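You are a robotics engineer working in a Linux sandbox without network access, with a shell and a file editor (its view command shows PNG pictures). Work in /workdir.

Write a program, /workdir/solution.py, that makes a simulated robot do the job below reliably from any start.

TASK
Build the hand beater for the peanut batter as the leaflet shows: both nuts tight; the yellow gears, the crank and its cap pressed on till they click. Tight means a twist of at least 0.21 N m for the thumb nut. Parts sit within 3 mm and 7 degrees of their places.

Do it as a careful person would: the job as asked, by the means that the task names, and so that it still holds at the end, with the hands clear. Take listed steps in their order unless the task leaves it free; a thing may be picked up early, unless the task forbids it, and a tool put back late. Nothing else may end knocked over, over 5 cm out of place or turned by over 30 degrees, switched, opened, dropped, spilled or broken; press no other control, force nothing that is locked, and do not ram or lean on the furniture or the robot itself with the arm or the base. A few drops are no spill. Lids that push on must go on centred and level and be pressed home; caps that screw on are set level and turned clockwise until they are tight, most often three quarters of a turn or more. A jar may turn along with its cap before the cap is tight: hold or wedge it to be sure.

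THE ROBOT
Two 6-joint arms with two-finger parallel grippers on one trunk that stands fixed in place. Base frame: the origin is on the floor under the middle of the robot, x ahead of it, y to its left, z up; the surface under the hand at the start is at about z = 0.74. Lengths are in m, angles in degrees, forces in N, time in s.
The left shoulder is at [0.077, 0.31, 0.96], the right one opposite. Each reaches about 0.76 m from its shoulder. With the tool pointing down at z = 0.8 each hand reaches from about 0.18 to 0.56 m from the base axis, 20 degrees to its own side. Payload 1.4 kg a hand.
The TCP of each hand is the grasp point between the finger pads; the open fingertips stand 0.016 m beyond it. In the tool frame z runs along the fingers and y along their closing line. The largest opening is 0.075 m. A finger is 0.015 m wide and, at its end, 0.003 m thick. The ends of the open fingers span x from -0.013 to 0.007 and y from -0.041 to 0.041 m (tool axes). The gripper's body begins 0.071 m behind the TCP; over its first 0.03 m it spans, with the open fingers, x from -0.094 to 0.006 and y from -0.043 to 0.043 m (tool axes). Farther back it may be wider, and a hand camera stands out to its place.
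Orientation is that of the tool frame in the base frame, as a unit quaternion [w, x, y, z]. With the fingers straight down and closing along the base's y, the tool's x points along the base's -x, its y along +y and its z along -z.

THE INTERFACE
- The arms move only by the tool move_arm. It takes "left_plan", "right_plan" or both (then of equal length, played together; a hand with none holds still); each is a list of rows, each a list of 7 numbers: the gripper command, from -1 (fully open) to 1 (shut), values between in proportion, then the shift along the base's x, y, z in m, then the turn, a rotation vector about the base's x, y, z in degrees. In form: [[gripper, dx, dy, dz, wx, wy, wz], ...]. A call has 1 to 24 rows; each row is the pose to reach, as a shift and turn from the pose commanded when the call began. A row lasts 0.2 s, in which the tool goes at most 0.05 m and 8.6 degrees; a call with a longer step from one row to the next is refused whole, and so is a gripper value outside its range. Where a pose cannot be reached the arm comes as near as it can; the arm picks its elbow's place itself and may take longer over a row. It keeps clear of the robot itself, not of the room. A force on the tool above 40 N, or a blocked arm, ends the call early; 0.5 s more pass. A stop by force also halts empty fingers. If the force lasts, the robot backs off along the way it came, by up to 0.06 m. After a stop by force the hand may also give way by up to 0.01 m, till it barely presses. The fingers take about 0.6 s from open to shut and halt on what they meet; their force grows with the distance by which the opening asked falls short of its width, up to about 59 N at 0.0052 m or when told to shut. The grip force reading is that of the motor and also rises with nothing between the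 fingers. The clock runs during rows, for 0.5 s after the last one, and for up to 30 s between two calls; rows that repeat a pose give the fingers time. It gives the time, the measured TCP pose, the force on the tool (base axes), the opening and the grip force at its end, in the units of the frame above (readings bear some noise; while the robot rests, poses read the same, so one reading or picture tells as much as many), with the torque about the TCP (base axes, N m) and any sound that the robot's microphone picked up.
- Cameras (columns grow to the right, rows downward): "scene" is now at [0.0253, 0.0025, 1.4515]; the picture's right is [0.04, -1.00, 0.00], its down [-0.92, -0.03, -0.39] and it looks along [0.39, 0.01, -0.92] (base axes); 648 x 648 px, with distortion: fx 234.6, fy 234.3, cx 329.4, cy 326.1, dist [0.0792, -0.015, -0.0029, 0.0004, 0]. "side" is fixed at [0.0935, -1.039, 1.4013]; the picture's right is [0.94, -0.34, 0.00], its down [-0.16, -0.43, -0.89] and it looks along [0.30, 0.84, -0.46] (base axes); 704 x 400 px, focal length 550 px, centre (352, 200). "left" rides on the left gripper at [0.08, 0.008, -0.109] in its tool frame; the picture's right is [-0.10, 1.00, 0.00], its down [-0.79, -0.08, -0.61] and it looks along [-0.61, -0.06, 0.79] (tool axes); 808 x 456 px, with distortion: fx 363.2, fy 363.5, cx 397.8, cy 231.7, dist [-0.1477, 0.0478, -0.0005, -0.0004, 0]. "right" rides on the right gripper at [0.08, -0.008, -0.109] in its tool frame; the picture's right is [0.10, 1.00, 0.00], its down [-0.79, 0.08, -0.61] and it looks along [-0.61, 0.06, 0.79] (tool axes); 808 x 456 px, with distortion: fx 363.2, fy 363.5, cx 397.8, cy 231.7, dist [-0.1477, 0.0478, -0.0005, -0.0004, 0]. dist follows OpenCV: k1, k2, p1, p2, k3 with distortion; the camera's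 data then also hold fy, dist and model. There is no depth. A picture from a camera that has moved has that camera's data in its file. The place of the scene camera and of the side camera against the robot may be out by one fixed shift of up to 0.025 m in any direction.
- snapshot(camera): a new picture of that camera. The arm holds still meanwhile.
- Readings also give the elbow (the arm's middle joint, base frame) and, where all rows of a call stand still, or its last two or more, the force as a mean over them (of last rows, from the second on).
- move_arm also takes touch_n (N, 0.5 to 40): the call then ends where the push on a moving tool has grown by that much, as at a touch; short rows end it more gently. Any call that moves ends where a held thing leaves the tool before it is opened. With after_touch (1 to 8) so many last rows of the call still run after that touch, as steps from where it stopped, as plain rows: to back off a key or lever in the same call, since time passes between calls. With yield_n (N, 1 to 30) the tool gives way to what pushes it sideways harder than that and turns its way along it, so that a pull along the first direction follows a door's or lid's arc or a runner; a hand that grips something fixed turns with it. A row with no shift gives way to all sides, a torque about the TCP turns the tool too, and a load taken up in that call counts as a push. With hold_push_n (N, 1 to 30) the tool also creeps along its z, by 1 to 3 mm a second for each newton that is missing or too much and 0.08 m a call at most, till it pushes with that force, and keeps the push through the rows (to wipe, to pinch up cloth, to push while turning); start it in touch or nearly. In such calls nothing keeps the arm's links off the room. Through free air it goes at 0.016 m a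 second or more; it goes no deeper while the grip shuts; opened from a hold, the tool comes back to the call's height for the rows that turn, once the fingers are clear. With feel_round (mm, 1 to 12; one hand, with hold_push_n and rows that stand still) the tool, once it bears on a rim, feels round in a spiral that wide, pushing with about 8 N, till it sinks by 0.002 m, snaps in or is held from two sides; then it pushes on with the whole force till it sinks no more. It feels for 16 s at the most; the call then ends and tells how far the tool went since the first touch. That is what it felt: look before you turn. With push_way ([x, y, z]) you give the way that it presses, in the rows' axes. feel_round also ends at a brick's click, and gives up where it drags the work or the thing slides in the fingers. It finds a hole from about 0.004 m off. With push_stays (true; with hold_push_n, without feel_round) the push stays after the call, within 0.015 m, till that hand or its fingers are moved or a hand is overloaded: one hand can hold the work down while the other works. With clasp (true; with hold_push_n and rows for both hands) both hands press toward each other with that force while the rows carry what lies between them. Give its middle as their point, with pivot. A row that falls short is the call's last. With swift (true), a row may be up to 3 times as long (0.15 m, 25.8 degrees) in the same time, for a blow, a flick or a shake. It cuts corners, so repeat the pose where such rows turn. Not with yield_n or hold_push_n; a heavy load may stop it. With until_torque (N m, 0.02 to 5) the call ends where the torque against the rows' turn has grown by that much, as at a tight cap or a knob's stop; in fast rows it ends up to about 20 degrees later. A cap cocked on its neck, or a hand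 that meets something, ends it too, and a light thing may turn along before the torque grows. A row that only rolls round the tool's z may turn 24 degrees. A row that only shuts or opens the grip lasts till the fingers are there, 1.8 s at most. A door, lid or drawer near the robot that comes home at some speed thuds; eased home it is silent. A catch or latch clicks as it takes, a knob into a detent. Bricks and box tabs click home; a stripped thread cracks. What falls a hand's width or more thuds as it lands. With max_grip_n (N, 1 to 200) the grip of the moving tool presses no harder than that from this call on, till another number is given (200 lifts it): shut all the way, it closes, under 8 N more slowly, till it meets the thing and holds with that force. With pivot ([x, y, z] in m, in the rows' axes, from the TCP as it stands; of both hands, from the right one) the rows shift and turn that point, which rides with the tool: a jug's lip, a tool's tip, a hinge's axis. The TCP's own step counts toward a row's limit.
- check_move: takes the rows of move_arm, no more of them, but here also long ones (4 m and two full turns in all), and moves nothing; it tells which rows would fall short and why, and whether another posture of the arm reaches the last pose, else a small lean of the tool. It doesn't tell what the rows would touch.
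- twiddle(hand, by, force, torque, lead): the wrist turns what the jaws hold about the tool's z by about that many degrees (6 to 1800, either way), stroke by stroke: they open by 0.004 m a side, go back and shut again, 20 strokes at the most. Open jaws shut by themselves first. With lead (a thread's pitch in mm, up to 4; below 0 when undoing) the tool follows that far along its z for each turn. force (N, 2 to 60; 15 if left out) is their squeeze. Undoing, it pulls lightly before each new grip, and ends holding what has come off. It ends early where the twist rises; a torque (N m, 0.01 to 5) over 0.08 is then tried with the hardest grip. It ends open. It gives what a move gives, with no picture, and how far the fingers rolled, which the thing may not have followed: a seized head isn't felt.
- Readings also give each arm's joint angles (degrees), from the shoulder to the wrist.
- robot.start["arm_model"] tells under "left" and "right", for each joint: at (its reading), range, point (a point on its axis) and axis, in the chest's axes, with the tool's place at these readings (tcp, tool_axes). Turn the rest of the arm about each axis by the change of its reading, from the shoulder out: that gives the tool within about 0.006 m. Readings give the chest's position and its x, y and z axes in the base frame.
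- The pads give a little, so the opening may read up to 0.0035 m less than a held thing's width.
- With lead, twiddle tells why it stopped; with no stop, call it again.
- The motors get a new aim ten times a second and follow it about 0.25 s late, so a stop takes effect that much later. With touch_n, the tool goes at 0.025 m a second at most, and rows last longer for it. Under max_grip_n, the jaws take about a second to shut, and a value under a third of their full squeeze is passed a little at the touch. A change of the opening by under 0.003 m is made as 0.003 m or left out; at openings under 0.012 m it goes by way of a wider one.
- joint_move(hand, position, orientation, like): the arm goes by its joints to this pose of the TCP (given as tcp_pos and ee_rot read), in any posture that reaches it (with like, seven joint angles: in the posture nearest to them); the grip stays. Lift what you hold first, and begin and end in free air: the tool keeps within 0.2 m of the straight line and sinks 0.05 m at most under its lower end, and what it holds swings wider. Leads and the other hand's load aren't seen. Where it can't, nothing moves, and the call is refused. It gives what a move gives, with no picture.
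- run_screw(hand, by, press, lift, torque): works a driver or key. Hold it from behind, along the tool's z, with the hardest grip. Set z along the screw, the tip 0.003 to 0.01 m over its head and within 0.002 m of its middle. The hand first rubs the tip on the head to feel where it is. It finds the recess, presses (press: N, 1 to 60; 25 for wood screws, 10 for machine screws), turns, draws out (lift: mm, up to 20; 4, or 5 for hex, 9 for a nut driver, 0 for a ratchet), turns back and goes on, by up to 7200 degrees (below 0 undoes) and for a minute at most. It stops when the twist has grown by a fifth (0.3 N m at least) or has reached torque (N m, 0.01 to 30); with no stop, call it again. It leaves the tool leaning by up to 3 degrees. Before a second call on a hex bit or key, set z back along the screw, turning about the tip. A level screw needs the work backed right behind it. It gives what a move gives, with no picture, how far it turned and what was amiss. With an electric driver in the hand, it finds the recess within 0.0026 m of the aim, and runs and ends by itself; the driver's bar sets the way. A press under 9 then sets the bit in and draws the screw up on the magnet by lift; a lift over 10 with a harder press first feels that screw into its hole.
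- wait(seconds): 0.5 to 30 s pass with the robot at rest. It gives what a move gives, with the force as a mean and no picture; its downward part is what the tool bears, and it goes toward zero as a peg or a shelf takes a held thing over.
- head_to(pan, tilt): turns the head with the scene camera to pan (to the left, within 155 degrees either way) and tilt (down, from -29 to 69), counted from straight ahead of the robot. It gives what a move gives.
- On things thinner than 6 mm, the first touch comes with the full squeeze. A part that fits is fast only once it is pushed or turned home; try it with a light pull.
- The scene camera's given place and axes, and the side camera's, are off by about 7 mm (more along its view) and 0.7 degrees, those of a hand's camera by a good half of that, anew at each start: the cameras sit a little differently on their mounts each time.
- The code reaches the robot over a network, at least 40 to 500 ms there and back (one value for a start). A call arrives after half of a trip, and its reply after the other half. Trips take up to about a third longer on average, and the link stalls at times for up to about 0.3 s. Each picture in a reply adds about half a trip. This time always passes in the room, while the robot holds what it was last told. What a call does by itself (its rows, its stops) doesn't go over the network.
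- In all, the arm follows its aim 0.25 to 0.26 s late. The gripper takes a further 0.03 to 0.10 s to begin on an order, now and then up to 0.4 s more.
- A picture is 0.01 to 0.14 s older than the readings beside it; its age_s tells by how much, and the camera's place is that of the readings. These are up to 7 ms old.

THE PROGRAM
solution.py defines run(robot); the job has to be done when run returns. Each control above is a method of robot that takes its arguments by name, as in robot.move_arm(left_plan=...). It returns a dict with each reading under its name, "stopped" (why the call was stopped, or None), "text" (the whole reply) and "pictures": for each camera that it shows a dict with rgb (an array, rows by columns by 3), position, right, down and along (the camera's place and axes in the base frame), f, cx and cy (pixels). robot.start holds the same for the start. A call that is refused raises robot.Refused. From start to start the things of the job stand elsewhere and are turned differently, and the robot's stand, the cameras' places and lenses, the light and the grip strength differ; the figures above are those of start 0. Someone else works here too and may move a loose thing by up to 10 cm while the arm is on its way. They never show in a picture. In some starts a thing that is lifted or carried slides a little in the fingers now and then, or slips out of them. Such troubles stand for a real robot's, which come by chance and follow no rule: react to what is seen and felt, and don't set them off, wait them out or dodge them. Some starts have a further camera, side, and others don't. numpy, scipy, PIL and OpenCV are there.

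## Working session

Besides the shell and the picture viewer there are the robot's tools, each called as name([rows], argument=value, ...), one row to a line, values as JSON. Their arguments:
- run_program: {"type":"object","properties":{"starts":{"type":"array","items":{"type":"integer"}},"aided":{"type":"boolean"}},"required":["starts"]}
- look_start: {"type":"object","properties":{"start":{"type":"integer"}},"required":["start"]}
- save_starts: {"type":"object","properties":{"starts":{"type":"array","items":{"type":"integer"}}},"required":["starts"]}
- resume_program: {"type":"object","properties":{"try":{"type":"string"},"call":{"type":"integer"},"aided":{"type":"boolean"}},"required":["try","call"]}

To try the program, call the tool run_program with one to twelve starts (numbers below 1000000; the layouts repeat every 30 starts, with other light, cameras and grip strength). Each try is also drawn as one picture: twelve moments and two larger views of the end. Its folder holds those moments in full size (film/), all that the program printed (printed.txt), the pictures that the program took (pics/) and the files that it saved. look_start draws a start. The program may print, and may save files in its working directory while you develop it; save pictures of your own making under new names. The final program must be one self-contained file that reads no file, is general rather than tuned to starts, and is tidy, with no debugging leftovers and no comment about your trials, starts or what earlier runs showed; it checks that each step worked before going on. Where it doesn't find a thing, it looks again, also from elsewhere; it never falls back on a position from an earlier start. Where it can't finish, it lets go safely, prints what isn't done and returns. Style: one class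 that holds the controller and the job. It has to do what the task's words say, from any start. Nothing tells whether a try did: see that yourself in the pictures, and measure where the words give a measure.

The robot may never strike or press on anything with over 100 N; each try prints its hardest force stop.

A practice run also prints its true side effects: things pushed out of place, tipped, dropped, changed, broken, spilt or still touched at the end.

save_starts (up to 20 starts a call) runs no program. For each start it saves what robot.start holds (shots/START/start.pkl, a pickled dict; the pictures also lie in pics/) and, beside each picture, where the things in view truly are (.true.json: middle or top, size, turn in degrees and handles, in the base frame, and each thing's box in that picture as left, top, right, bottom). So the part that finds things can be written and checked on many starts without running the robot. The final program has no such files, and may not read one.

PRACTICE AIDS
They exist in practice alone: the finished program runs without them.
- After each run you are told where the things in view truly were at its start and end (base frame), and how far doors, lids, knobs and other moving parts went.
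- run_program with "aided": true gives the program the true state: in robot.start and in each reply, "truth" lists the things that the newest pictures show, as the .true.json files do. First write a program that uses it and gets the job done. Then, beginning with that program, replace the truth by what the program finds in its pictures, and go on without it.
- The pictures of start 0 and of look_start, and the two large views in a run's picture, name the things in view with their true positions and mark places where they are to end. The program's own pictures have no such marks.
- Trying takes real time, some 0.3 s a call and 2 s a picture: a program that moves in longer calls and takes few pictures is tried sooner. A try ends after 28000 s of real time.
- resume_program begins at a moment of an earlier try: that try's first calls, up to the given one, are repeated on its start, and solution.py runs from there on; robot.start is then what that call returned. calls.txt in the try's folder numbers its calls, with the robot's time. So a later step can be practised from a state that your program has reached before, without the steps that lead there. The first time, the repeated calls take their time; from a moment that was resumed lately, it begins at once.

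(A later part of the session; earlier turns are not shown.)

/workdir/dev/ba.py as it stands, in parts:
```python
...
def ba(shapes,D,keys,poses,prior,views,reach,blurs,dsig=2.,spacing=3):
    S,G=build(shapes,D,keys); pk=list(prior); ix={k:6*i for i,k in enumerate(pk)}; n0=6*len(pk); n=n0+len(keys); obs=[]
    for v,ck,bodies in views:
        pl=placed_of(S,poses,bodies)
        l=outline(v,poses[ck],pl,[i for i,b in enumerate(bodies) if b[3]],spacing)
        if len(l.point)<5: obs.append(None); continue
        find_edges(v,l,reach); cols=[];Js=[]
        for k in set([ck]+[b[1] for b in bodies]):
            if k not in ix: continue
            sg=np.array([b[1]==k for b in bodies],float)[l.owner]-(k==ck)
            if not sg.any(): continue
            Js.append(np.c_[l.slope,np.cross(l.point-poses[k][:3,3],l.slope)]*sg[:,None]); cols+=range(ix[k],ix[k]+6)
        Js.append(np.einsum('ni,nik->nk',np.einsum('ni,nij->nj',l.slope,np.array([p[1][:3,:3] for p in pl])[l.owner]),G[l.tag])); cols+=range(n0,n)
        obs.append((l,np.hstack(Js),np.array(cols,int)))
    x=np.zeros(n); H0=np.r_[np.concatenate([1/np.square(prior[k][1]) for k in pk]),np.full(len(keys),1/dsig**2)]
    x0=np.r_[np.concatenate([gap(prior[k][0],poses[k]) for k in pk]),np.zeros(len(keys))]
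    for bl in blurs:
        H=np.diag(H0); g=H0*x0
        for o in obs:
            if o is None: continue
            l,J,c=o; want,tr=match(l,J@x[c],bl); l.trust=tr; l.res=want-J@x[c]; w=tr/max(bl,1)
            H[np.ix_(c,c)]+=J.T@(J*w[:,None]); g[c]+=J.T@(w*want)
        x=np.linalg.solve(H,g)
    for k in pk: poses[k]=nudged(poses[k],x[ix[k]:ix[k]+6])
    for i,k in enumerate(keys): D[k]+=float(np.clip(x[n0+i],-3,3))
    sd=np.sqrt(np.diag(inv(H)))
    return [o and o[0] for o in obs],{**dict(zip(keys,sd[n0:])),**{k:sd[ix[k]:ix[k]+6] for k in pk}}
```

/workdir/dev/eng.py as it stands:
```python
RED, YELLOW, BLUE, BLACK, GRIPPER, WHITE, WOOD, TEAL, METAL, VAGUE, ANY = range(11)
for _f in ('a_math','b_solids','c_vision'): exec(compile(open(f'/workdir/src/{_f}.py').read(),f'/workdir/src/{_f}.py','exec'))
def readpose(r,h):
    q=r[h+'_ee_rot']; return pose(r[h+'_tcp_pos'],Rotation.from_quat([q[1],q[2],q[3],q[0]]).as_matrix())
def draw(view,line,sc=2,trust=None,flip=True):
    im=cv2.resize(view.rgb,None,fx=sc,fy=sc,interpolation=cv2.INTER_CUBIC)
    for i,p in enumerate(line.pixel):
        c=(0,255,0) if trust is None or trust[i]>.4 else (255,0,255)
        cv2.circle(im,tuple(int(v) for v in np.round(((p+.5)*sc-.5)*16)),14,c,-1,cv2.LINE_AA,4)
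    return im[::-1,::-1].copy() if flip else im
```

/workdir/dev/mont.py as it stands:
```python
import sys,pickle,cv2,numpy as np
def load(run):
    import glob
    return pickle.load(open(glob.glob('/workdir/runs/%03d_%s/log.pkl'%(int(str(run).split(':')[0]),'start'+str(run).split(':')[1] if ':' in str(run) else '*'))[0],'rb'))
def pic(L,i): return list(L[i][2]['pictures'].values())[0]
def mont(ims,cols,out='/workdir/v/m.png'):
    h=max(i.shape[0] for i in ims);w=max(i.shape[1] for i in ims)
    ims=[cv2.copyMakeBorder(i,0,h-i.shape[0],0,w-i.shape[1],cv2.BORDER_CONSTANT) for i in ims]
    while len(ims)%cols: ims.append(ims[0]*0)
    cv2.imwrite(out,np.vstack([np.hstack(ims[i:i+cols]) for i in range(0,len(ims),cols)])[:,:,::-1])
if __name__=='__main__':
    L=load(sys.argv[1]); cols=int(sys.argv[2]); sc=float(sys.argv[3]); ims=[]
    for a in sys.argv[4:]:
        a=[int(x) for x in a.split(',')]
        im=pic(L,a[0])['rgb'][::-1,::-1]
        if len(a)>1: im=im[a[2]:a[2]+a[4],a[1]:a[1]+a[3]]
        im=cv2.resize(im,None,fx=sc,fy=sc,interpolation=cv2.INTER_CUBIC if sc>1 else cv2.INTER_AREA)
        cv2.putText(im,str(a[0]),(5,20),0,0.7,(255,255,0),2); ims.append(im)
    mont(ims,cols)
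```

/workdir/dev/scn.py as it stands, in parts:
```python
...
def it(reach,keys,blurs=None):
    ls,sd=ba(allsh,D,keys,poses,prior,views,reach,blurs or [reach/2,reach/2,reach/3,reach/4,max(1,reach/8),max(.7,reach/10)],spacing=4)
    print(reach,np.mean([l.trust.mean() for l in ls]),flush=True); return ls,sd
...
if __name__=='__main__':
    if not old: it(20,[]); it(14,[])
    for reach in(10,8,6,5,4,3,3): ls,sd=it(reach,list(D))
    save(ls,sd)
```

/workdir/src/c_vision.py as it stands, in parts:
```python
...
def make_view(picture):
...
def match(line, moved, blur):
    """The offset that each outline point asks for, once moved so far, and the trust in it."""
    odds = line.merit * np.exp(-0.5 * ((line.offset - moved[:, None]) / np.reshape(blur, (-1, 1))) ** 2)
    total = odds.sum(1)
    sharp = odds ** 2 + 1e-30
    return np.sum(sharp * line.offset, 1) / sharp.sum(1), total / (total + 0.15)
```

```bash
cd /workdir; python3 - <<'E'
s=open('dev/ba.py').read()
s=s.replace("np.einsum('ni,nik->nk',l.slope,G[l.tag])","np.einsum('ni,nik->nk',np.einsum('ni,nij->nj',l.slope,np.array([p[1][:3,:3] for p in pl])[l.owner]),G[l.tag])")
open('dev/ba.py','w').write(s)
s=open('dev/scn.py').read()
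s=s.replace("    for reach in(10,8,6,5,4,3,3)","    if not old: it(20,[]); it(14,[])\n    for reach in(10,8,6,5,4,3,3)")
open('dev/scn.py','w').write(s)
E
python3 dev/fing.py | tail -2; rm dev/dims.json dev/scn.pkl; time python3 dev/scn.py
```

```text
{'zt': 14.8, 'xf': 4.2, 'xb': -7.0, 't0': 3.1, 'zk': -8.7, 'xbk': -25.5, 'tk': 7.0, 'ik': 0.1, 'zm': -35.0, 'xbm': -50.0, 'im': 3.0, 'zs': -50.2, 'ts': 24.2, 'is_': 5.0, 'zb': -63.2, 'xbb': -80.3, 'zp': -70.3, 'py': 13.0, 'pz': -65.0, 'qy': 14.0, 'rz': -80.0, 'rx': -88.0, 'ry': 42.0}
[-0.62  0.91  0.66  0.16 -0.44 -0.05] [ 0.84 -0.47 -1.09 -0.24 -0.48  0.04] [3.37 2.07 4.36 0.29 0.23 0.19] [ 0.29 -0.01 -0.28] [2.08 2.52 4.89] [ 8.15  6.71 15.  ]
20 0.6460969393371092
14 0.6431312997282779
10 0.6368191441174972
8 0.6151115676823354
6 0.6027258284221765
5 0.6098502187940444
4 0.6119640536187769
3 0.6116544661854588
3 0.6107954793473088
[0.66 0.7  0.6  0.67 0.54 0.66 0.64 0.64 0.63 0.6  0.51 0.57 0.58 0.58 0.64 0.6  0.58 0.53 0.62 0.54 0.53 0.61 0.59 0.58 0.6  0.63 0.63 0.6  0.66 0.68 0.61 0.66 0.65 0.65 0.66 0.6  0.61 0.6  0.62
 0.67 0.62 0.59 0.62 0.61 0.65 0.6  0.62 0.65 0.63 0.62 0.64 0.65 0.62 0.65 0.61 0.6  0.6  0.64 0.59 0.61 0.57 0.62 0.63 0.6  0.64 0.6  0.64 0.64 0.63 0.62 0.66 0.58 0.16 0.57 0.63 0.66 0.59 0.64
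 0.63 0.62 0.62 0.57 0.59 0.59 0.62 0.59 0.58 0.58 0.63 0.62 0.59 0.62 0.58 0.61 0.6  0.64 0.59 0.65 0.68 0.65 0.61 0.66 0.6  0.61 0.62 0.64 0.58 0.59 0.61 0.58 0.64 0.62 0.59 0.64 0.59 0.64 0.59
 0.59]
{'prr': 3.7, 'pz': 12.2, 'px': 79.7, 'pr': 3.9, 'ptr': 3.0, 'ptc': 2.2, 'ro': 60.0, 'ri': 53.5, 'rz': 5.1, 'plx': 99.6, 'ply': 69.5, 'ptop': 136.9, 'bw_r': 61.1, 'bw_r1': 60.0, 'bw_z1': 25.2, 'bw_r2': 55.4, 'bw_z2': 10.5, 'bw_r0': 44.0, 'bw_t': 0.0, 'sl_r': 8.8, 'sl_i': 4.4, 'dk_t': 0.7, 'dk_hr': 4.8, 'dk_hx': 81.1, 'dk_wr': 16.2, 'dk_wx': 38.1, 'dk_pr': 3.9, 'dk_ptr': 0.3, 'dk_l': 95.2, 'dk_w': 26.1, 'wh_r': 18.5, 'wh_z0': 64.3, 'wh_z1': 73.6, 'wh_pr': 3.7, 'wh_ptr': 0.4, 'y_root': 8.1, 'y_tip': 17.0, 'y_w0': 2.4, 'y_w1': 1.5, 'y_w2': 0.6, 'y_z': 10.1, 'y_hr': 7.8, 'b_lr': 12.7, 'b_z0': 10.5, 'b_z1': 20.3, 'b_root': 19.2, 'b_tip': 24.5, 'b_w0': 1.9, 'b_w1': 1.6, 'b_w2': 0.7, 'b_sr': 6.9, 'b_sz': 48.9, 'b_pr': 3.8, 'b_ptr': 2.9, 'br_z': 32.6, 'br_lr': 10.5, 'br_lx': 79.8, 'br_hr': 4.6, 'br_cr': 7.6, 'br_l': 91.6, 'br_w': 14.0, 'n_r': 12.9, 'n_w': 4.5, 'n_z': -0.9, 'n_cr': 13.4, 'n_hr': 3.9, 'c_hr': 10.3, 'c_hz': 17.4, 'c_pr': 4.4, 'c_pz': 24.9, 'c_w': 5.9, 'c_t': 5.2, 'c_z0': -0.0, 'c_kx': 47.8, 'c_k0': 5.9, 'c_k1': 8.8, 'c_kz1': 22.4, 'c_k2': 8.7, 'c_kz2': 33.4, 'c_k3': 4.8, 'c_end': 55.3, 'cp_r': 10.3, 'cp_z': 10.8, 'cp_r1': 8.3, 'cp_z1': 12.4, 't_w': 4.7, 't_l': 138.6, 't_d': 158.3, 'rk_x0': 4.9, 'rk_x1': 123.9, 'rk_y0': 87.7, 'rk_y1': 137.4, 'rk_t': 7.3, 'rk_w': 7.8}
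real	1m37.802s
user	2m36.395s
sys	0m1.446s
```

```bash
cd /workdir; python3 - <<'E'
import json
s=open('src/c_vision.py').read()
s=s.replace("    total = odds.sum(1)\n","    total = odds.sum(1) * ((line.paint[0] != line.paint[1]) | (blur < 1.1))\n")
open('src/c_vision.py','w').write(s)
D=json.load(open('dev/dims.json'))
D.update(px=80,dk_t=8,dk_l=94,dk_w=26,dk_hx=80,dk_wx=37.5,dk_ptr=2.5,wh_ptr=2.8,y_root=11.5,y_w0=1.8,n_r=14,n_w=1.3,n_z=4,n_cr=8,bw_t=1,prr=3,br_lx=80,c_z0=0)
json.dump(D,open('dev/dims.json','w'))
s=open('dev/scn.py').read()
s=s.replace("for reach in(10,8,6,5,4,3,3): ls,sd=it(reach,list(D))","it(14,[]);it(10,[]);it(6,[])\n    for reach in(5,4,3,3,3,3): ls,sd=it(reach,[k for k in D if k not in('px','dk_ptr','wh_ptr','y_root','n_cr','bw_t','c_z0','n_w')])")
open('dev/scn.py','w').write(s)
E
python3 dev/scn.py | tail -6
cat > dev/err.py <<'E'
import sys; sys.path.insert(0,'dev')
from mont import *; from ba import *; from kin import Kin,J
np.set_printoptions(precision=2,suppress=True,linewidth=200)
poses,meta,sd,tr=pickle.load(open('dev/scn.pkl','rb')); U=np.r_[[MM]*3,[DEG]*3]
data={}
for (run,i,h,r,told,M),t in zip(meta,tr):
    if t<.4: continue
    T=poses[f'c{run}_{i}']@inv(M); Rd=told@inv(MOUNT[h]); q=np.array(r[h+'_joint angles'])[J]
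    data.setdefault((run[-1]=='3',h),[]).append((T,Rd,q,r,run,i))
if __name__=='__main__':
  for k,v in data.items():
    print(k)
    for T,Rd,q,r,run,i in v[::2]: print(run,i,q,gap(T,Rd)/U,'tool',gap(inv(Rd)@T,np.eye(4))/U)
E
python3 dev/err.py
```

```text
3 0.5966506730538839
[0.6  0.45 0.44 0.55 0.51 0.53 0.58 0.58 0.63 0.61 0.52 0.57 0.6  0.6  0.6  0.62 0.62 0.55 0.6  0.55 0.54 0.6  0.58 0.57 0.59 0.6  0.63 0.61 0.65 0.66 0.61 0.65 0.66 0.65 0.64 0.61 0.62 0.63 0.65
 0.65 0.62 0.62 0.62 0.61 0.64 0.62 0.63 0.63 0.64 0.62 0.62 0.62 0.63 0.62 0.61 0.58 0.59 0.61 0.59 0.6  0.6  0.6  0.61 0.61 0.6  0.63 0.62 0.62 0.61 0.64 0.63 0.57 0.15 0.59 0.6  0.61 0.6  0.61
 0.62 0.58 0.58 0.58 0.59 0.61 0.64 0.59 0.58 0.6  0.61 0.59 0.59 0.6  0.56 0.58 0.58 0.61 0.58 0.6  0.63 0.6  0.61 0.62 0.61 0.59 0.6  0.6  0.58 0.58 0.6  0.59 0.62 0.59 0.61 0.6  0.57 0.6  0.63
 0.58]
{'prr': 3.7, 'pz': 12.5, 'px': 80, 'pr': 3.9, 'ptr': 2.9, 'ptc': 2.6, 'ro': 60.3, 'ri': 54.0, 'rz': 5.1, 'plx': 99.7, 'ply': 69.6, 'ptop': 136.8, 'bw_r': 61.7, 'bw_r1': 60.7, 'bw_z1': 32.8, 'bw_r2': 56.4, 'bw_z2': 11.9, 'bw_r0': 44.7, 'bw_t': 1, 'sl_r': 8.8, 'sl_i': 4.5, 'dk_t': 7.4, 'dk_hr': 4.5, 'dk_hx': 79.9, 'dk_wr': 15.7, 'dk_wx': 37.5, 'dk_pr': 3.9, 'dk_ptr': 2.5, 'dk_l': 93.8, 'dk_w': 25.8, 'wh_r': 18.5, 'wh_z0': 64.6, 'wh_z1': 74.0, 'wh_pr': 3.8, 'wh_ptr': 2.8, 'y_root': 11.5, 'y_tip': 17.1, 'y_w0': 1.7, 'y_w1': 1.6, 'y_w2': 0.6, 'y_z': 10.1, 'y_hr': 7.8, 'b_lr': 12.5, 'b_z0': 10.6, 'b_z1': 20.4, 'b_root': 19.2, 'b_tip': 24.5, 'b_w0': 1.9, 'b_w1': 1.6, 'b_w2': 0.7, 'b_sr': 6.8, 'b_sz': 49.0, 'b_pr': 3.8, 'b_ptr': 2.7, 'br_z': 32.7, 'br_lr': 10.5, 'br_lx': 79.8, 'br_hr': 4.6, 'br_cr': 7.7, 'br_l': 91.5, 'br_w': 14.1, 'n_r': 13.5, 'n_w': 1.3, 'n_z': 4.1, 'n_cr': 8, 'n_hr': 3.9, 'c_hr': 10.3, 'c_hz': 17.7,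 'c_pr': 4.3, 'c_pz': 25.3, 'c_w': 5.8, 'c_t': 5.5, 'c_z0': 0, 'c_kx': 47.9, 'c_k0': 5.9, 'c_k1': 8.7, 'c_kz1': 22.9, 'c_k2': 8.7, 'c_kz2': 33.7, 'c_k3': 5.2, 'c_end': 55.5, 'cp_r': 10.2, 'cp_z': 11.4, 'cp_r1': 8.3, 'cp_z1': 12.8, 't_w': 4.7, 't_l': 137.9, 't_d': 158.2, 'rk_x0': 5.6, 'rk_x1': 124.7, 'rk_y0': 87.3, 'rk_y1': 137.0, 'rk_t': 7.4, 'rk_w': 7.7}
(False, 'right')
4 2 [30.8 17.9 88.2 54.6 93.5 10.5] [-2.14 -2.07 -2.37  0.81  1.93 -2.  ] tool [ 3.35 -1.24  1.32 -0.65  1.54  2.36]
4 16 [ 6.1 41.8 95.4 -1.1 94.3  4.6] [-2.43  0.13 -3.31  2.26  0.69 -0.92] tool [ 4.05  0.11  0.69 -0.99  0.71  2.23]
4 20 [  2.6  38.9  92.6  24.9  72.4 -33.3] [-3.85 -0.59 -1.5   1.34  1.44 -1.67] tool [ 3.66  1.99 -0.29 -0.89  0.23  2.41]
4 24 [14.6 52.5 60.  67.5 90.4 15.2] [-1.45 -1.97 -1.48  0.73  1.14 -2.53] tool [ 1.43 -1.98  1.48 -0.71  1.16  2.53]
4 28 [  0.   25.1 120.7  -1.   89.7  -0.6] [-2.    1.06 -2.19  2.19  0.94 -1.15] tool [ 2.89  1.09  0.65 -1.14  0.92  2.21]
4 32 [ -5.8  17.8 147.1 -24.3  86.8  -4.8] [-0.83  1.19 -1.27  2.36  0.78 -1.02] tool [ 1.45  1.2   0.44 -1.17  0.79  2.28]
4 36 [13.4 37.5 99.2 42.6 90.  13.5] [-1.39 -0.45 -0.8   0.77  0.78 -2.28] tool [ 1.4  -0.46  0.78 -0.73  0.78  2.29]
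4 40 [ 0.1 14.  96.1 70.6 89.7  0.1] [ 0.17  0.96 -2.32  1.19  0.79 -2.22] tool [-0.19  0.95  2.32 -1.21  0.77  2.22]
5:0 63 [ 27.   36.5  65.   62.   80.4 -27.9] [-2.89 -2.45 -3.94  0.29  1.85 -1.77] tool [ 4.73  1.01  2.56 -1.03  0.78  2.23]
5:0 67 [36.3 36.2 67.  60.5 90.4 28.9] [-2.03 -3.07 -3.39  0.49  1.89 -1.83] tool [ 3.14 -3.16  2.27 -0.22  1.54  2.17]
5:0 71 [ 35.9  34.9  68.5  54.7 100.8  39.4] [-1.45 -3.07 -4.26  1.14  1.76 -1.73] tool [ 2.68 -3.59  3.09 -0.15  1.65  2.15]
5:0 75 [ 46.   32.4  76.8  42.  108.2  37.5] [-1.5  -4.22 -5.42  0.98  1.88 -1.39] tool [ 4.36 -4.47  3.24 -0.12  1.67  1.89]
5:0 79 [ 24.6  41.4  56.7  70.   73.3 -36.7] [-2.81 -2.76 -3.3   0.14  1.83 -1.79] tool [ 4.64  0.97  1.97 -0.99  0.49  2.31]
5:0 83 [ 29.4  40.7  58.1  72.7  89.2 -26.7] [-1.69 -3.63 -2.94  0.25  1.59 -2.4 ] tool [ 4.34 -0.49  2.38 -1.11  0.81  2.54]
5:0 87 [ 43.5  55.2  32.5  73.  109.4  42.2] [-1.25 -3.27 -5.47  1.02  1.66 -1.74] tool [ 3.52 -3.26  4.38 -0.07  1.71  1.97]
5:0 91 [33.7 19.1 95.9 30.8 90.3 -2.6] [-2.78 -3.4  -4.97  0.79  1.98 -1.34] tool [ 6.32 -0.99  1.75 -0.76  1.18  2.09]
5:0 95 [36.4 57.8 30.4 68.8 92.2 -8. ] [-1.8  -4.7  -4.6   0.34  2.09 -1.9 ] tool [ 6.01 -1.8   2.68 -0.86  1.47  2.28]
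5:0 99 [29.7 29.6 79.9 42.1 77.9 -8.7] [-3.19 -2.79 -4.03  0.45  2.15 -1.35] tool [ 5.68 -0.31  1.36 -0.81  1.11  2.19]
5:0 103 [ 37.3  44.   56.8  48.7 100.3  15.8] [-3.19 -2.   -5.34  0.94  1.8  -1.25] tool [ 5.94 -0.86  2.59 -0.58  1.42  1.83]
(False, 'left')
4 42 [ 0.3 26.3 90.2 63.6 90.   0.3] [-0.81  1.    1.47 -0.67  5.74  1.25] tool [ 0.82  1.   -1.47  0.68  5.74 -1.24]
4 46 [ 12.7  21.2 114.9  10.5  97.3  10.6] [ -1.47   7.39 -13.12   0.24   6.13   1.1 ] tool [ 8.56  7.36 10.07 -0.82  6.14 -0.75]
4 50 [ 6.2 34.1 94.9  6.7 93.3  4.2] [ -1.06   5.54 -17.08  -0.5    5.98   0.41] tool [12.77  5.69 11.33  0.1   5.97 -0.76]
4 54 [  7.3  23.1  93.3  21.1  73.6 -16.4] [  0.03   6.44 -17.09  -0.1    6.5    0.83] tool [14.34  5.72  9.77  1.77  5.55 -3.01]
4 62 [ 22.8  23.8 103.1   8.8  84.9  -5.6] [  1.07  10.69 -18.07   1.68   6.15   0.63] tool [15.91  9.65  9.78  0.77  6.16 -1.59]
4 66 [34.2 39.3 72.3 57.6 92.3 13.5] [ 1.48 17.84 -3.54  2.97  5.14  1.28] tool [ 5.46 17.24  2.47 -1.21  5.85 -1.09]
5:0 230 [ 40.6  23.6  90.1  37.  116.9  37.3] [  4.87  17.29 -12.66   3.13   4.79   0.95] tool [ 3.41 16.67 13.91 -3.24  4.57  1.5 ]
5:0 234 [ 16.1  31.4  72.   60.3  60.  -48.3] [-1.02  9.3  -6.5   1.59  6.2   0.97] tool [11.03  2.82  0.23  3.72  3.42 -4.04]
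5:0 238 [31.1 38.2 61.9 69.6 85.9 17.9] [ 0.77 13.82 -2.4   2.9   5.26  1.21] tool [ 2.69 13.79  0.28 -1.82  5.61 -1.65]
5:0 242 [29.5 31.5 75.  52.2 89.8 20. ] [-0.27 13.04 -7.89  2.51  5.72  0.91] tool [ 4.69 13.64  4.92 -1.87  5.93 -1.09]
5:0 246 [30.7 38.7 62.  52.2 92.9 -7.9] [  0.76  15.71 -10.66   2.58   5.58   1.19] tool [13.23 11.79  6.85  0.91  6.11 -1.02]
5:0 250 [ 25.   23.8  94.2  26.6  75.1 -13.4] [  1.15  13.03 -13.48   2.26   6.07   0.95] tool [14.37 11.01  4.99  1.26  5.83 -2.69]
5:0 254 [ 29.2  36.4  66.5  59.4  78.7 -36.2] [ 0.55 14.73 -7.81  2.86  5.56  0.98] tool [15.3   6.06  2.71  3.42  4.84 -2.2 ]
5:0 258 [ 42.5  31.4  76.7  53.7 106.5  29.3] [ 3.51 18.56 -8.24  3.57  4.8   1.12] tool [ 3.66 18.12  9.1  -2.75  5.41  0.49]
5:0 262 [35.1 47.5 46.  74.5 96.6 28.4] [ 1.25 17.19 -5.04  3.05  5.24  1.29] tool [ 1.76 17.22  4.77 -2.71  5.54 -0.67]
5:0 266 [32.1 34.  70.3 52.5 93.8 25.9] [ 1.63 15.95 -8.81  2.8   5.49  1.14] tool [ 2.94 16.95  6.24 -2.65  5.62 -0.85]
5:0 270 [ 35.2  41.   58.1  65.1 102.7  31.1] [ 1.64 16.8  -6.62  2.88  5.25  1.21] tool [ 1.52 16.55  7.24 -2.87  5.39 -0.  ]
(True, 'right')
5:3 63 [ 36.2  33.7  69.8  58.8  83.2 -19.2] [-3.47 -1.89 -4.34 -0.39  0.85 -1.94] tool [4.72 1.82 2.98 0.16 0.79 1.99]
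5:3 67 [45.4 36.7 66.3 61.2 93.  37.9] [-2.95 -1.13 -4.36 -0.09  0.7  -1.84] tool [ 4.03 -1.24  3.34  0.47  0.47  1.85]
5:3 71 [ 45.2  34.9  68.3  56.6 104.2  48.1] [-1.46 -1.86 -4.41  0.56  0.71 -1.9 ] tool [ 2.91 -2.4   3.29  0.33  0.55  2.01]
5:3 75 [ 55.2  37.2  69.1  48.5 112.4  46.8] [-2.29 -2.26 -5.8   0.53  0.69 -1.6 ] tool [ 5.15 -2.48  3.37  0.41  0.53  1.69]
5:3 79 [ 32.9  35.3  66.3  63.6  74.9 -28.4] [-2.74 -1.98 -3.82 -0.52  0.95 -1.86] tool [4.16 1.22 2.68 0.09 0.69 2.04]
5:3 83 [ 38.5  37.7  63.1  70.6  90.5 -17.7] [-2.92 -1.33 -3.35 -0.36  0.4  -2.14] tool [3.17 1.85 2.83 0.17 0.64 2.11]
5:3 87 [ 38.2  23.1  88.2  42.2  85.3 -18.5] [-3.16 -1.77 -4.25 -0.12  0.98 -1.75] tool [4.71 1.99 2.25 0.08 0.76 1.86]
5:3 91 [ 35.5  31.4  75.   48.4  67.8 -29. ] [-4.03 -2.76 -2.71 -0.74  1.3  -1.74] tool [4.9  2.67 0.37 0.16 0.96 2.08]
5:3 95 [ 49.5  42.9  58.8  49.5 105.2  16.7] [-2.14 -2.8  -5.99  0.3   0.98 -1.79] tool [ 5.93 -0.98  3.49  0.3   0.88  1.84]
5:3 99 [ 55.7  25.3  85.9  41.1 120.2  41.9] [-1.63 -2.16 -5.26  0.84  0.52 -1.49] tool [ 4.81 -1.87  2.87  0.28  0.46  1.7 ]
5:3 103 [ 44.9  44.7  55.1  51.4 103.   22.6] [-2.08 -2.53 -5.    0.48  1.02 -1.76] tool [ 4.99 -1.72  2.8   0.25  0.8   1.91]
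(True, 'left')
5:3 228 [35.8 30.1 73.3 67.2 98.6 35. ] [-0.46  4.51 -2.23  1.84  1.43  0.59] tool [ 0.96  4.45  2.19 -1.92  1.44 -0.14]
5:3 232 [ 38.7   8.1 109.5  32.7 116.4  35.9] [ 0.02  4.42 -4.75  1.62  1.24  0.49] tool [ 2.73  4.31  4.01 -1.63  1.11  0.72]
5:3 236 [28.1 24.2 87.3 46.  94.7 23.6] [-2.03  2.33 -3.59  1.53  1.8   0.37] tool [ 3.33  2.46  2.3  -1.49  1.87  0.05]
5:3 240 [28.3 31.4 74.9 56.1 94.6 27.2] [-0.64  4.03 -3.13  1.5   1.8   0.52] tool [ 1.54  4.24  2.47 -1.59  1.78 -0.17]
5:3 244 [29.1 21.5 93.1 36.1 85.8  4.2] [-0.61  5.03 -4.47  1.78  1.8   0.68] tool [ 4.46  4.61  2.13 -1.11  2.34 -0.44]
5:3 248 [25.8 19.8 91.3 49.  91.9 24.1] [-1.62  3.49 -2.84  1.44  1.8   0.53] tool [ 2.49  3.7   1.72 -1.53  1.8  -0.25]
5:3 252 [ 27.7  22.7  87.6  43.3  90.3 -12. ] [-2.06  2.97 -4.05  1.71  1.84  0.38] tool [ 4.91  0.65  2.21 -0.24  2.53 -0.04]
5:3 256 [ 20.   10.4 110.7  24.5  72.  -17.1] [-1.26  2.92 -5.24  1.48  2.09  0.54] tool [ 5.49  1.62  2.21 -0.15  2.48 -0.83]
5:3 260 [ 25.4  20.7  90.2  52.1  77.5 -39.8] [-0.97  3.58 -2.96  1.85  1.63  0.35] tool [ 4.5   0.43  1.46  0.62  2.36 -0.54]
5:3 264 [31.1 43.1 51.6 75.  87.6 35.8] [-0.03  4.12 -2.79  1.82  1.62  0.53] tool [ 0.02  4.47  2.2  -2.01  1.4  -0.49]
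5:3 268 [ 41.6  14.9  98.9  46.2 106.7  27.8] [ 0.02  5.58 -4.02  1.96  1.27  0.58] tool [ 2.75  5.16  3.61 -1.74  1.63  0.33]
5:3 272 [ 26.2  13.8 105.   30.   87.8  -3.4] [-1.13  4.37 -4.53  1.59  1.92  0.63] tool [ 5.07  3.21  2.21 -0.68  2.45 -0.33]
```

```bash
cd /workdir; cat > dev/err2.py <<'E'
import sys; sys.path.insert(0,'dev')
from err import *
st=pickle.load(open('shots/0/start.pkl','rb'))
def feats(K,q,Rd,dq):
    p,R,Jm,P=K.fk(np.radians(q),True); A=Jm[3:].T
    cm=[(1,(P[1]+P[2])/2,1.2),(2,(P[2]+P[3])/2,1.0),(3,P[4],.45),(4,P[5],.4),(5,p+R@[-.044,0,-.09],.7)]
    tau=np.array([sum(A[j]@np.cross(c-P[j],[0,0,-9.8*m]) for l,c,m in cm if l>=j) for j in range(6)])
    tool=np.zeros((6,6)); tool[:3,:3]=R; tool[3:,3:]=R
    base=np.eye(6); base[:3,3:]=np.cross(np.eye(3),p-P[0]).T
    return dict(off=Jm*DEG,sag=(Jm*tau*DEG)[:,1:5],toolp=tool[:,:3]*MM,toolr=tool[:,3:]*DEG,basep=base[:,:3]*MM,baser=base[:,3:]*DEG,lash=Jm*np.sign(dq)*DEG,gain=Jm*np.radians(q-[25,30,80,50,90,0])*DEG)
for k,v in data.items():
    K=Kin(st,k[1]); Fs=[];Y=[]
    for j,(T,Rd,q,r,run,i) in enumerate(v):
        if j==0 or (run=='4' and i in(32,50,52)): continue
        Fs.append(feats(K,q,Rd,q-v[j-1][2])); Y.append(gap(T,Rd))
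    W=np.r_[[1/(.4*MM)]*3,[1/(.1*DEG)]*3]; y=(np.array(Y)*W).ravel(); print(k)
    for use in(['off'],['off','sag'],['off','sag','toolp','toolr'],['off','sag','toolp','toolr','basep','baser'],['off','sag','toolp','toolr','lash'],['off','sag','toolp','toolr','lash','gain']):
        A=np.vstack([np.hstack([f[u] for u in use])*W[:,None] for f in Fs]); x=np.linalg.solve(A.T@A+np.eye(A.shape[1])*.3,A.T@y)
        res=((y-A@x).reshape(-1,6)/W/U); n=np.cumsum([0]+[Fs[0][u].shape[1] for u in use])
        print('  res',res.std(0),*[f'{u}{x[n[i]:n[i+1]]}' for i,u in enumerate(use)])
E
python3 dev/err2.py
```

```text
(False, 'right')
  res [1.41 1.1  1.01 0.32 0.27 0.14] off[-0.64  0.44 -0.13  0.79 -1.07  1.65]
  res [0.86 1.14 0.85 0.25 0.16 0.15] off[-0.64  0.33 -1.64  0.56 -1.06  1.66] sag[0.   0.29 0.23 1.2 ]
  res [0.89 1.06 0.74 0.18 0.16 0.13] off[-0.52 -0.32 -1.3   0.18 -0.84  0.96] sag[0.02 0.31 0.32 0.64] toolp[0.29 0.21 1.53] toolr[-0.2  0.4  0.8]
  res [0.6  0.72 0.42 0.08 0.16 0.12] off[-0.08 -0.6   0.48 -0.08 -1.18  1.33] sag[0.06 0.09 0.3  0.3 ] toolp[0.67 0.57 1.09] toolr[-0.02  0.57  0.89] basep[ 3.89 -3.46 -1.49] baser[-0.07 -0.7  -0.08]
  res [0.8  0.82 0.77 0.17 0.15 0.11] off[-0.51 -0.02 -1.64  0.13 -0.83  0.96] sag[0.01 0.36 0.3  1.21] toolp[0.12 0.19 0.53] toolr[-0.22  0.32  0.81] lash[-0.1  -0.04 -0.07  0.04 -0.01 -0.04]
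  res [0.71 0.7  0.6  0.15 0.13 0.11] off[-0.51  0.54 -0.22 -0.36 -0.85  0.94] sag[-0.03  0.13  0.68  0.87] toolp[-0.24  0.16 -0.79] toolr[-0.2   0.29  0.82] lash[-0.1  -0.04 -0.04  0.02 -0.02 -0.07] gain[-0.13 -0.13 -0.34  0.41 -0.2   0.13]
(False, 'left')
  res [2.73 3.49 2.32 0.32 0.24 0.13] off[-1.7   4.39 -6.18  7.74 -0.76 -0.32]
  res [1.95 3.4  0.81 0.47 0.25 0.13] off[-1.7   6.74 -8.12  7.21 -0.77 -0.33] sag[-0.21  0.29  0.83 -0.77]
  res [1.1  3.33 1.03 0.34 0.19 0.16] off[-1.39  6.7  -8.09  6.   -0.25 -0.38] sag[-0.27  0.67 -0.22 -1.88] toolp[-3.17  0.91 -3.61] toolr[ 0.4   0.75 -0.33]
  res [0.52 0.88 0.45 0.08 0.08 0.13] off[-0.22  0.65 -0.27  5.58 -0.49  0.3 ] sag[0.03 0.04 0.41 0.57] toolp[0.86 0.4  0.05] toolr[ 0.01  0.26 -0.6 ] basep[21.68  0.05 -3.25] baser[-0.24 -0.95  0.22]
  res [1.01 3.26 0.95 0.34 0.21 0.14] off[-1.4   6.76 -8.23  6.31 -0.26 -0.36] sag[-0.26  0.62 -0.27 -1.64] toolp[-2.23  0.85 -3.52] toolr[ 0.4   0.73 -0.29] lash[-0.09  0.09  0.14 -0.    0.   -0.03]
  res [0.93 1.36 0.83 0.28 0.19 0.3 ] off[-1.29  3.34 -6.64  5.5  -0.27 -0.44] sag[0.14 0.2  1.27 1.35] toolp[-0.58  1.1  -4.85] toolr[ 0.38  0.59 -0.41] lash[-0.08  0.06  0.08 -0.02 -0.02  0.02] gain[-2.14 -0.95  1.75  2.3   0.93 -0.46]
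(True, 'right')
  res [0.69 0.64 0.92 0.2  0.17 0.11] off[-0.1  -0.11  1.01 -0.15  0.13  1.9 ]
  res [0.66 0.71 0.84 0.12 0.08 0.11] off[-0.1  -0.79  0.74 -0.32  0.17  1.9 ] sag[0.06 0.05 0.21 1.05]
  res [0.53 0.6  0.86 0.08 0.05 0.1 ] off[-0.01 -1.17  0.23 -0.21  0.19  0.99] sag[0.08 0.08 0.45 0.65] toolp[ 1.51 -0.01  2.81] toolr[0.02 0.24 0.99]
  res [0.49 0.5  0.47 0.07 0.07 0.08] off[-0.03  0.13 -0.38 -0.06 -0.43  1.19] sag[0.04 0.08 0.39 0.28] toolp[0.69 0.2  1.75] toolr[-0.02  0.52  1.03] basep[-0.07 -2.65 -2.63] baser[-0.13 -0.94 -0.03]
  res [0.46 0.43 0.86 0.08 0.05 0.07] off[-0.01 -0.86  0.49 -0.29  0.19  1.02] sag[0.07 0.02 0.53 1.03] toolp[1.29 0.08 1.53] toolr[0.01 0.11 0.95] lash[-0.09 -0.   -0.    0.03 -0.05 -0.01]
  res [0.39 0.32 0.86 0.08 0.05 0.07] off[-0.11 -1.56  0.64 -0.78  0.19  1.11] sag[0.13 0.07 0.5  0.37] toolp[0.65 0.37 0.46] toolr[-0.01  0.22  0.83] lash[-0.09  0.    0.01  0.04 -0.06 -0.02] gain[ 0.21 -1.14 -0.71 -0.19 -0.17  0.02]
(True, 'left')
  res [0.91 1.11 0.86 0.18 0.1  0.11] off[-0.08  1.52 -1.75  2.5   0.79  0.14]
  res [0.8  1.07 0.58 0.17 0.11 0.12] off[-0.08  1.97 -2.83  2.32  0.79  0.14] sag[-0.05  0.18  0.29  0.29]
  res [0.74 1.   0.6  0.14 0.08 0.12] off[-0.01  1.68 -3.18  1.85  0.85  0.01] sag[-0.05  0.35 -0.04 -0.46] toolp[-0.34  0.24 -0.79] toolr[ 0.01  0.4  -0.2 ]
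  res [0.42 0.72 0.3  0.08 0.05 0.12] off[-0.03  0.27  0.68  1.49  0.46  0.02] sag[ 0.04 -0.03  0.27  0.44] toolp[ 0.92  0.38 -0.32] toolr[ 0.12  0.32 -0.32] basep[ 7.61 -3.18 -0.77] baser[ 0.04 -0.97  0.03]
  res [0.46 0.51 0.56 0.13 0.08 0.1 ] off[-0.01  1.83 -2.93  1.96  0.86  0.02] sag[-0.05  0.26 -0.04 -0.51] toolp[ 0.38  0.23 -0.92] toolr[ 0.01  0.38 -0.2 ] lash[-0.15  0.03  0.05 -0.   -0.07 -0.04]
  res [0.42 0.37 0.53 0.12 0.07 0.11] off[ 0.01  1.76 -2.04  1.34  0.86  0.04] sag[-0.01  0.01  1.34 -0.41] toolp[ 0.85  0.18 -0.33] toolr[ 0.03  0.25 -0.17] lash[-0.13  0.01  0.02 -0.05 -0.06 -0.05] gain[-0.49  0.77  1.19  1.9  -0.28  0.01]
```

```bash
cd /workdir; cat > dev/col.py <<'E'
import sys; sys.path.insert(0,'dev')
from mont import *; from eng import *
np.set_printoptions(precision=2,suppress=True,linewidth=220)
for c in('right','left','scene'):
  A=[]
  for s in range(30):
    d=pickle.load(open(f'shots/{s}/start.pkl','rb')); v=make_view(d['pictures'][c]); im=v.smooth
    def st(m):
        x=im[m].reshape(-1,3)+1e-3
        return [np.median(x.max(1)),np.median(x[:,1]/x[:,0]),np.median(x[:,2]/x[:,1])] if len(x)>30 else [np.nan]*3
    er=lambda p:cv2.erode((v.suits[p]>.5).astype(np.uint8),np.ones((3,3)))>0
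    A.append(st(np.s_[425:,300:500] if c!='scene' else er(WHITE))+sum([st(er(p)) for p in(RED,YELLOW,BLUE,WOOD,TEAL)],[])+st(er(WHITE)&~er(TEAL)&~er(WOOD)))
  print(c,'grip/white red yellow blue wood teal white: top g/r b/g'); print(np.nanpercentile(A,[0,10,50,90,100],axis=0))
E
python3 dev/col.py
```

```text
right grip/white red yellow blue wood teal white: top g/r b/g
[[ 45.69   0.91   0.9  118.2    0.32   0.79 136.16   0.71   0.13 114.56   1.7    1.68  76.46   0.78   0.69 123.95   1.08   0.88 148.67   0.9    0.86]
 [ 49.35   0.95   0.95 131.21   0.33   0.84 160.65   0.74   0.14 129.82   1.71   1.69  91.68   0.79   0.72 134.26   1.11   0.92 157.07   0.94   0.91]
 [ 63.01   0.99   0.99 154.79   0.34   0.86 193.11   0.78   0.17 157.32   1.86   1.77 152.75   0.84   0.8  161.01   1.15   0.95 184.65   0.97   0.93]
 [ 76.79   1.04   1.02 178.47   0.35   0.9  220.82   0.81   0.32 193.37   1.99   1.86 187.2    0.89   0.85 176.36   1.2    0.99 220.87   1.     0.97]
 [114.93   1.09   1.04 224.3    0.38   0.94 245.24   0.82   0.36 211.13   2.09   1.94 213.02   0.92   0.86 225.2    1.25   1.02 252.54   1.06   1.  ]]
left grip/white red yellow blue wood teal white: top g/r b/g
[[ 48.58   0.89   0.93 122.21   0.34   0.82 113.     0.72   0.17  59.76   1.45   1.63 121.49   0.77   0.67 104.86   1.07   0.9  149.21   0.93   0.78]
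 [ 55.69   0.94   0.94 152.45   0.35   0.84 133.82   0.73   0.18 103.08   1.49   1.64 144.98   0.8    0.68 132.99   1.1    0.91 156.1    0.96   0.93]
 [ 67.38   0.99   0.98 169.37   0.38   0.89 165.06   0.76   0.24 144.25   1.63   1.72 168.38   0.85   0.73 147.14   1.14   0.95 177.63   0.99   0.96]
 [ 84.28   1.06   1.04 200.86   0.4    0.93 187.86   0.8    0.29 185.19   1.79   1.81 189.68   0.9    0.85 169.07   1.22   1.   207.76   1.04   0.99]
 [110.4    1.18   1.06 209.98   0.42   0.95 202.82   0.85   0.31 186.49   1.98   1.83 198.28   0.96   0.86 174.26   1.31   1.02 217.34   1.04   1.01]]
scene grip/white red yellow blue wood teal white: top g/r b/g
[[133.86   0.89   0.91  99.27   0.3    0.77 135.86   0.68   0.23 112.49   1.54   1.62  80.85   0.79   0.72  93.53   1.09   0.9  134.81   0.9    0.91]
 [146.63   0.95   0.94 121.8    0.31   0.81 149.95   0.74   0.26 120.28   1.6    1.67 115.81   0.82   0.73 109.9    1.12   0.91 150.15   0.95   0.95]
 [158.1    0.99   0.99 133.74   0.33   0.86 169.92   0.77   0.3  129.65   1.69   1.75 132.92   0.85   0.79 125.61   1.16   0.95 161.55   0.99   0.99]
 [181.5    1.03   1.01 157.64   0.35   0.9  191.07   0.81   0.33 152.54   1.85   1.82 166.56   0.9    0.85 145.6    1.2    0.99 192.37   1.03   1.01]
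 [190.94   1.06   1.05 171.05   0.36   0.94 209.92   0.84   0.37 161.17   1.89   1.83 172.76   0.93   0.87 158.51   1.22   1.03 203.27   1.06   1.05]]
```

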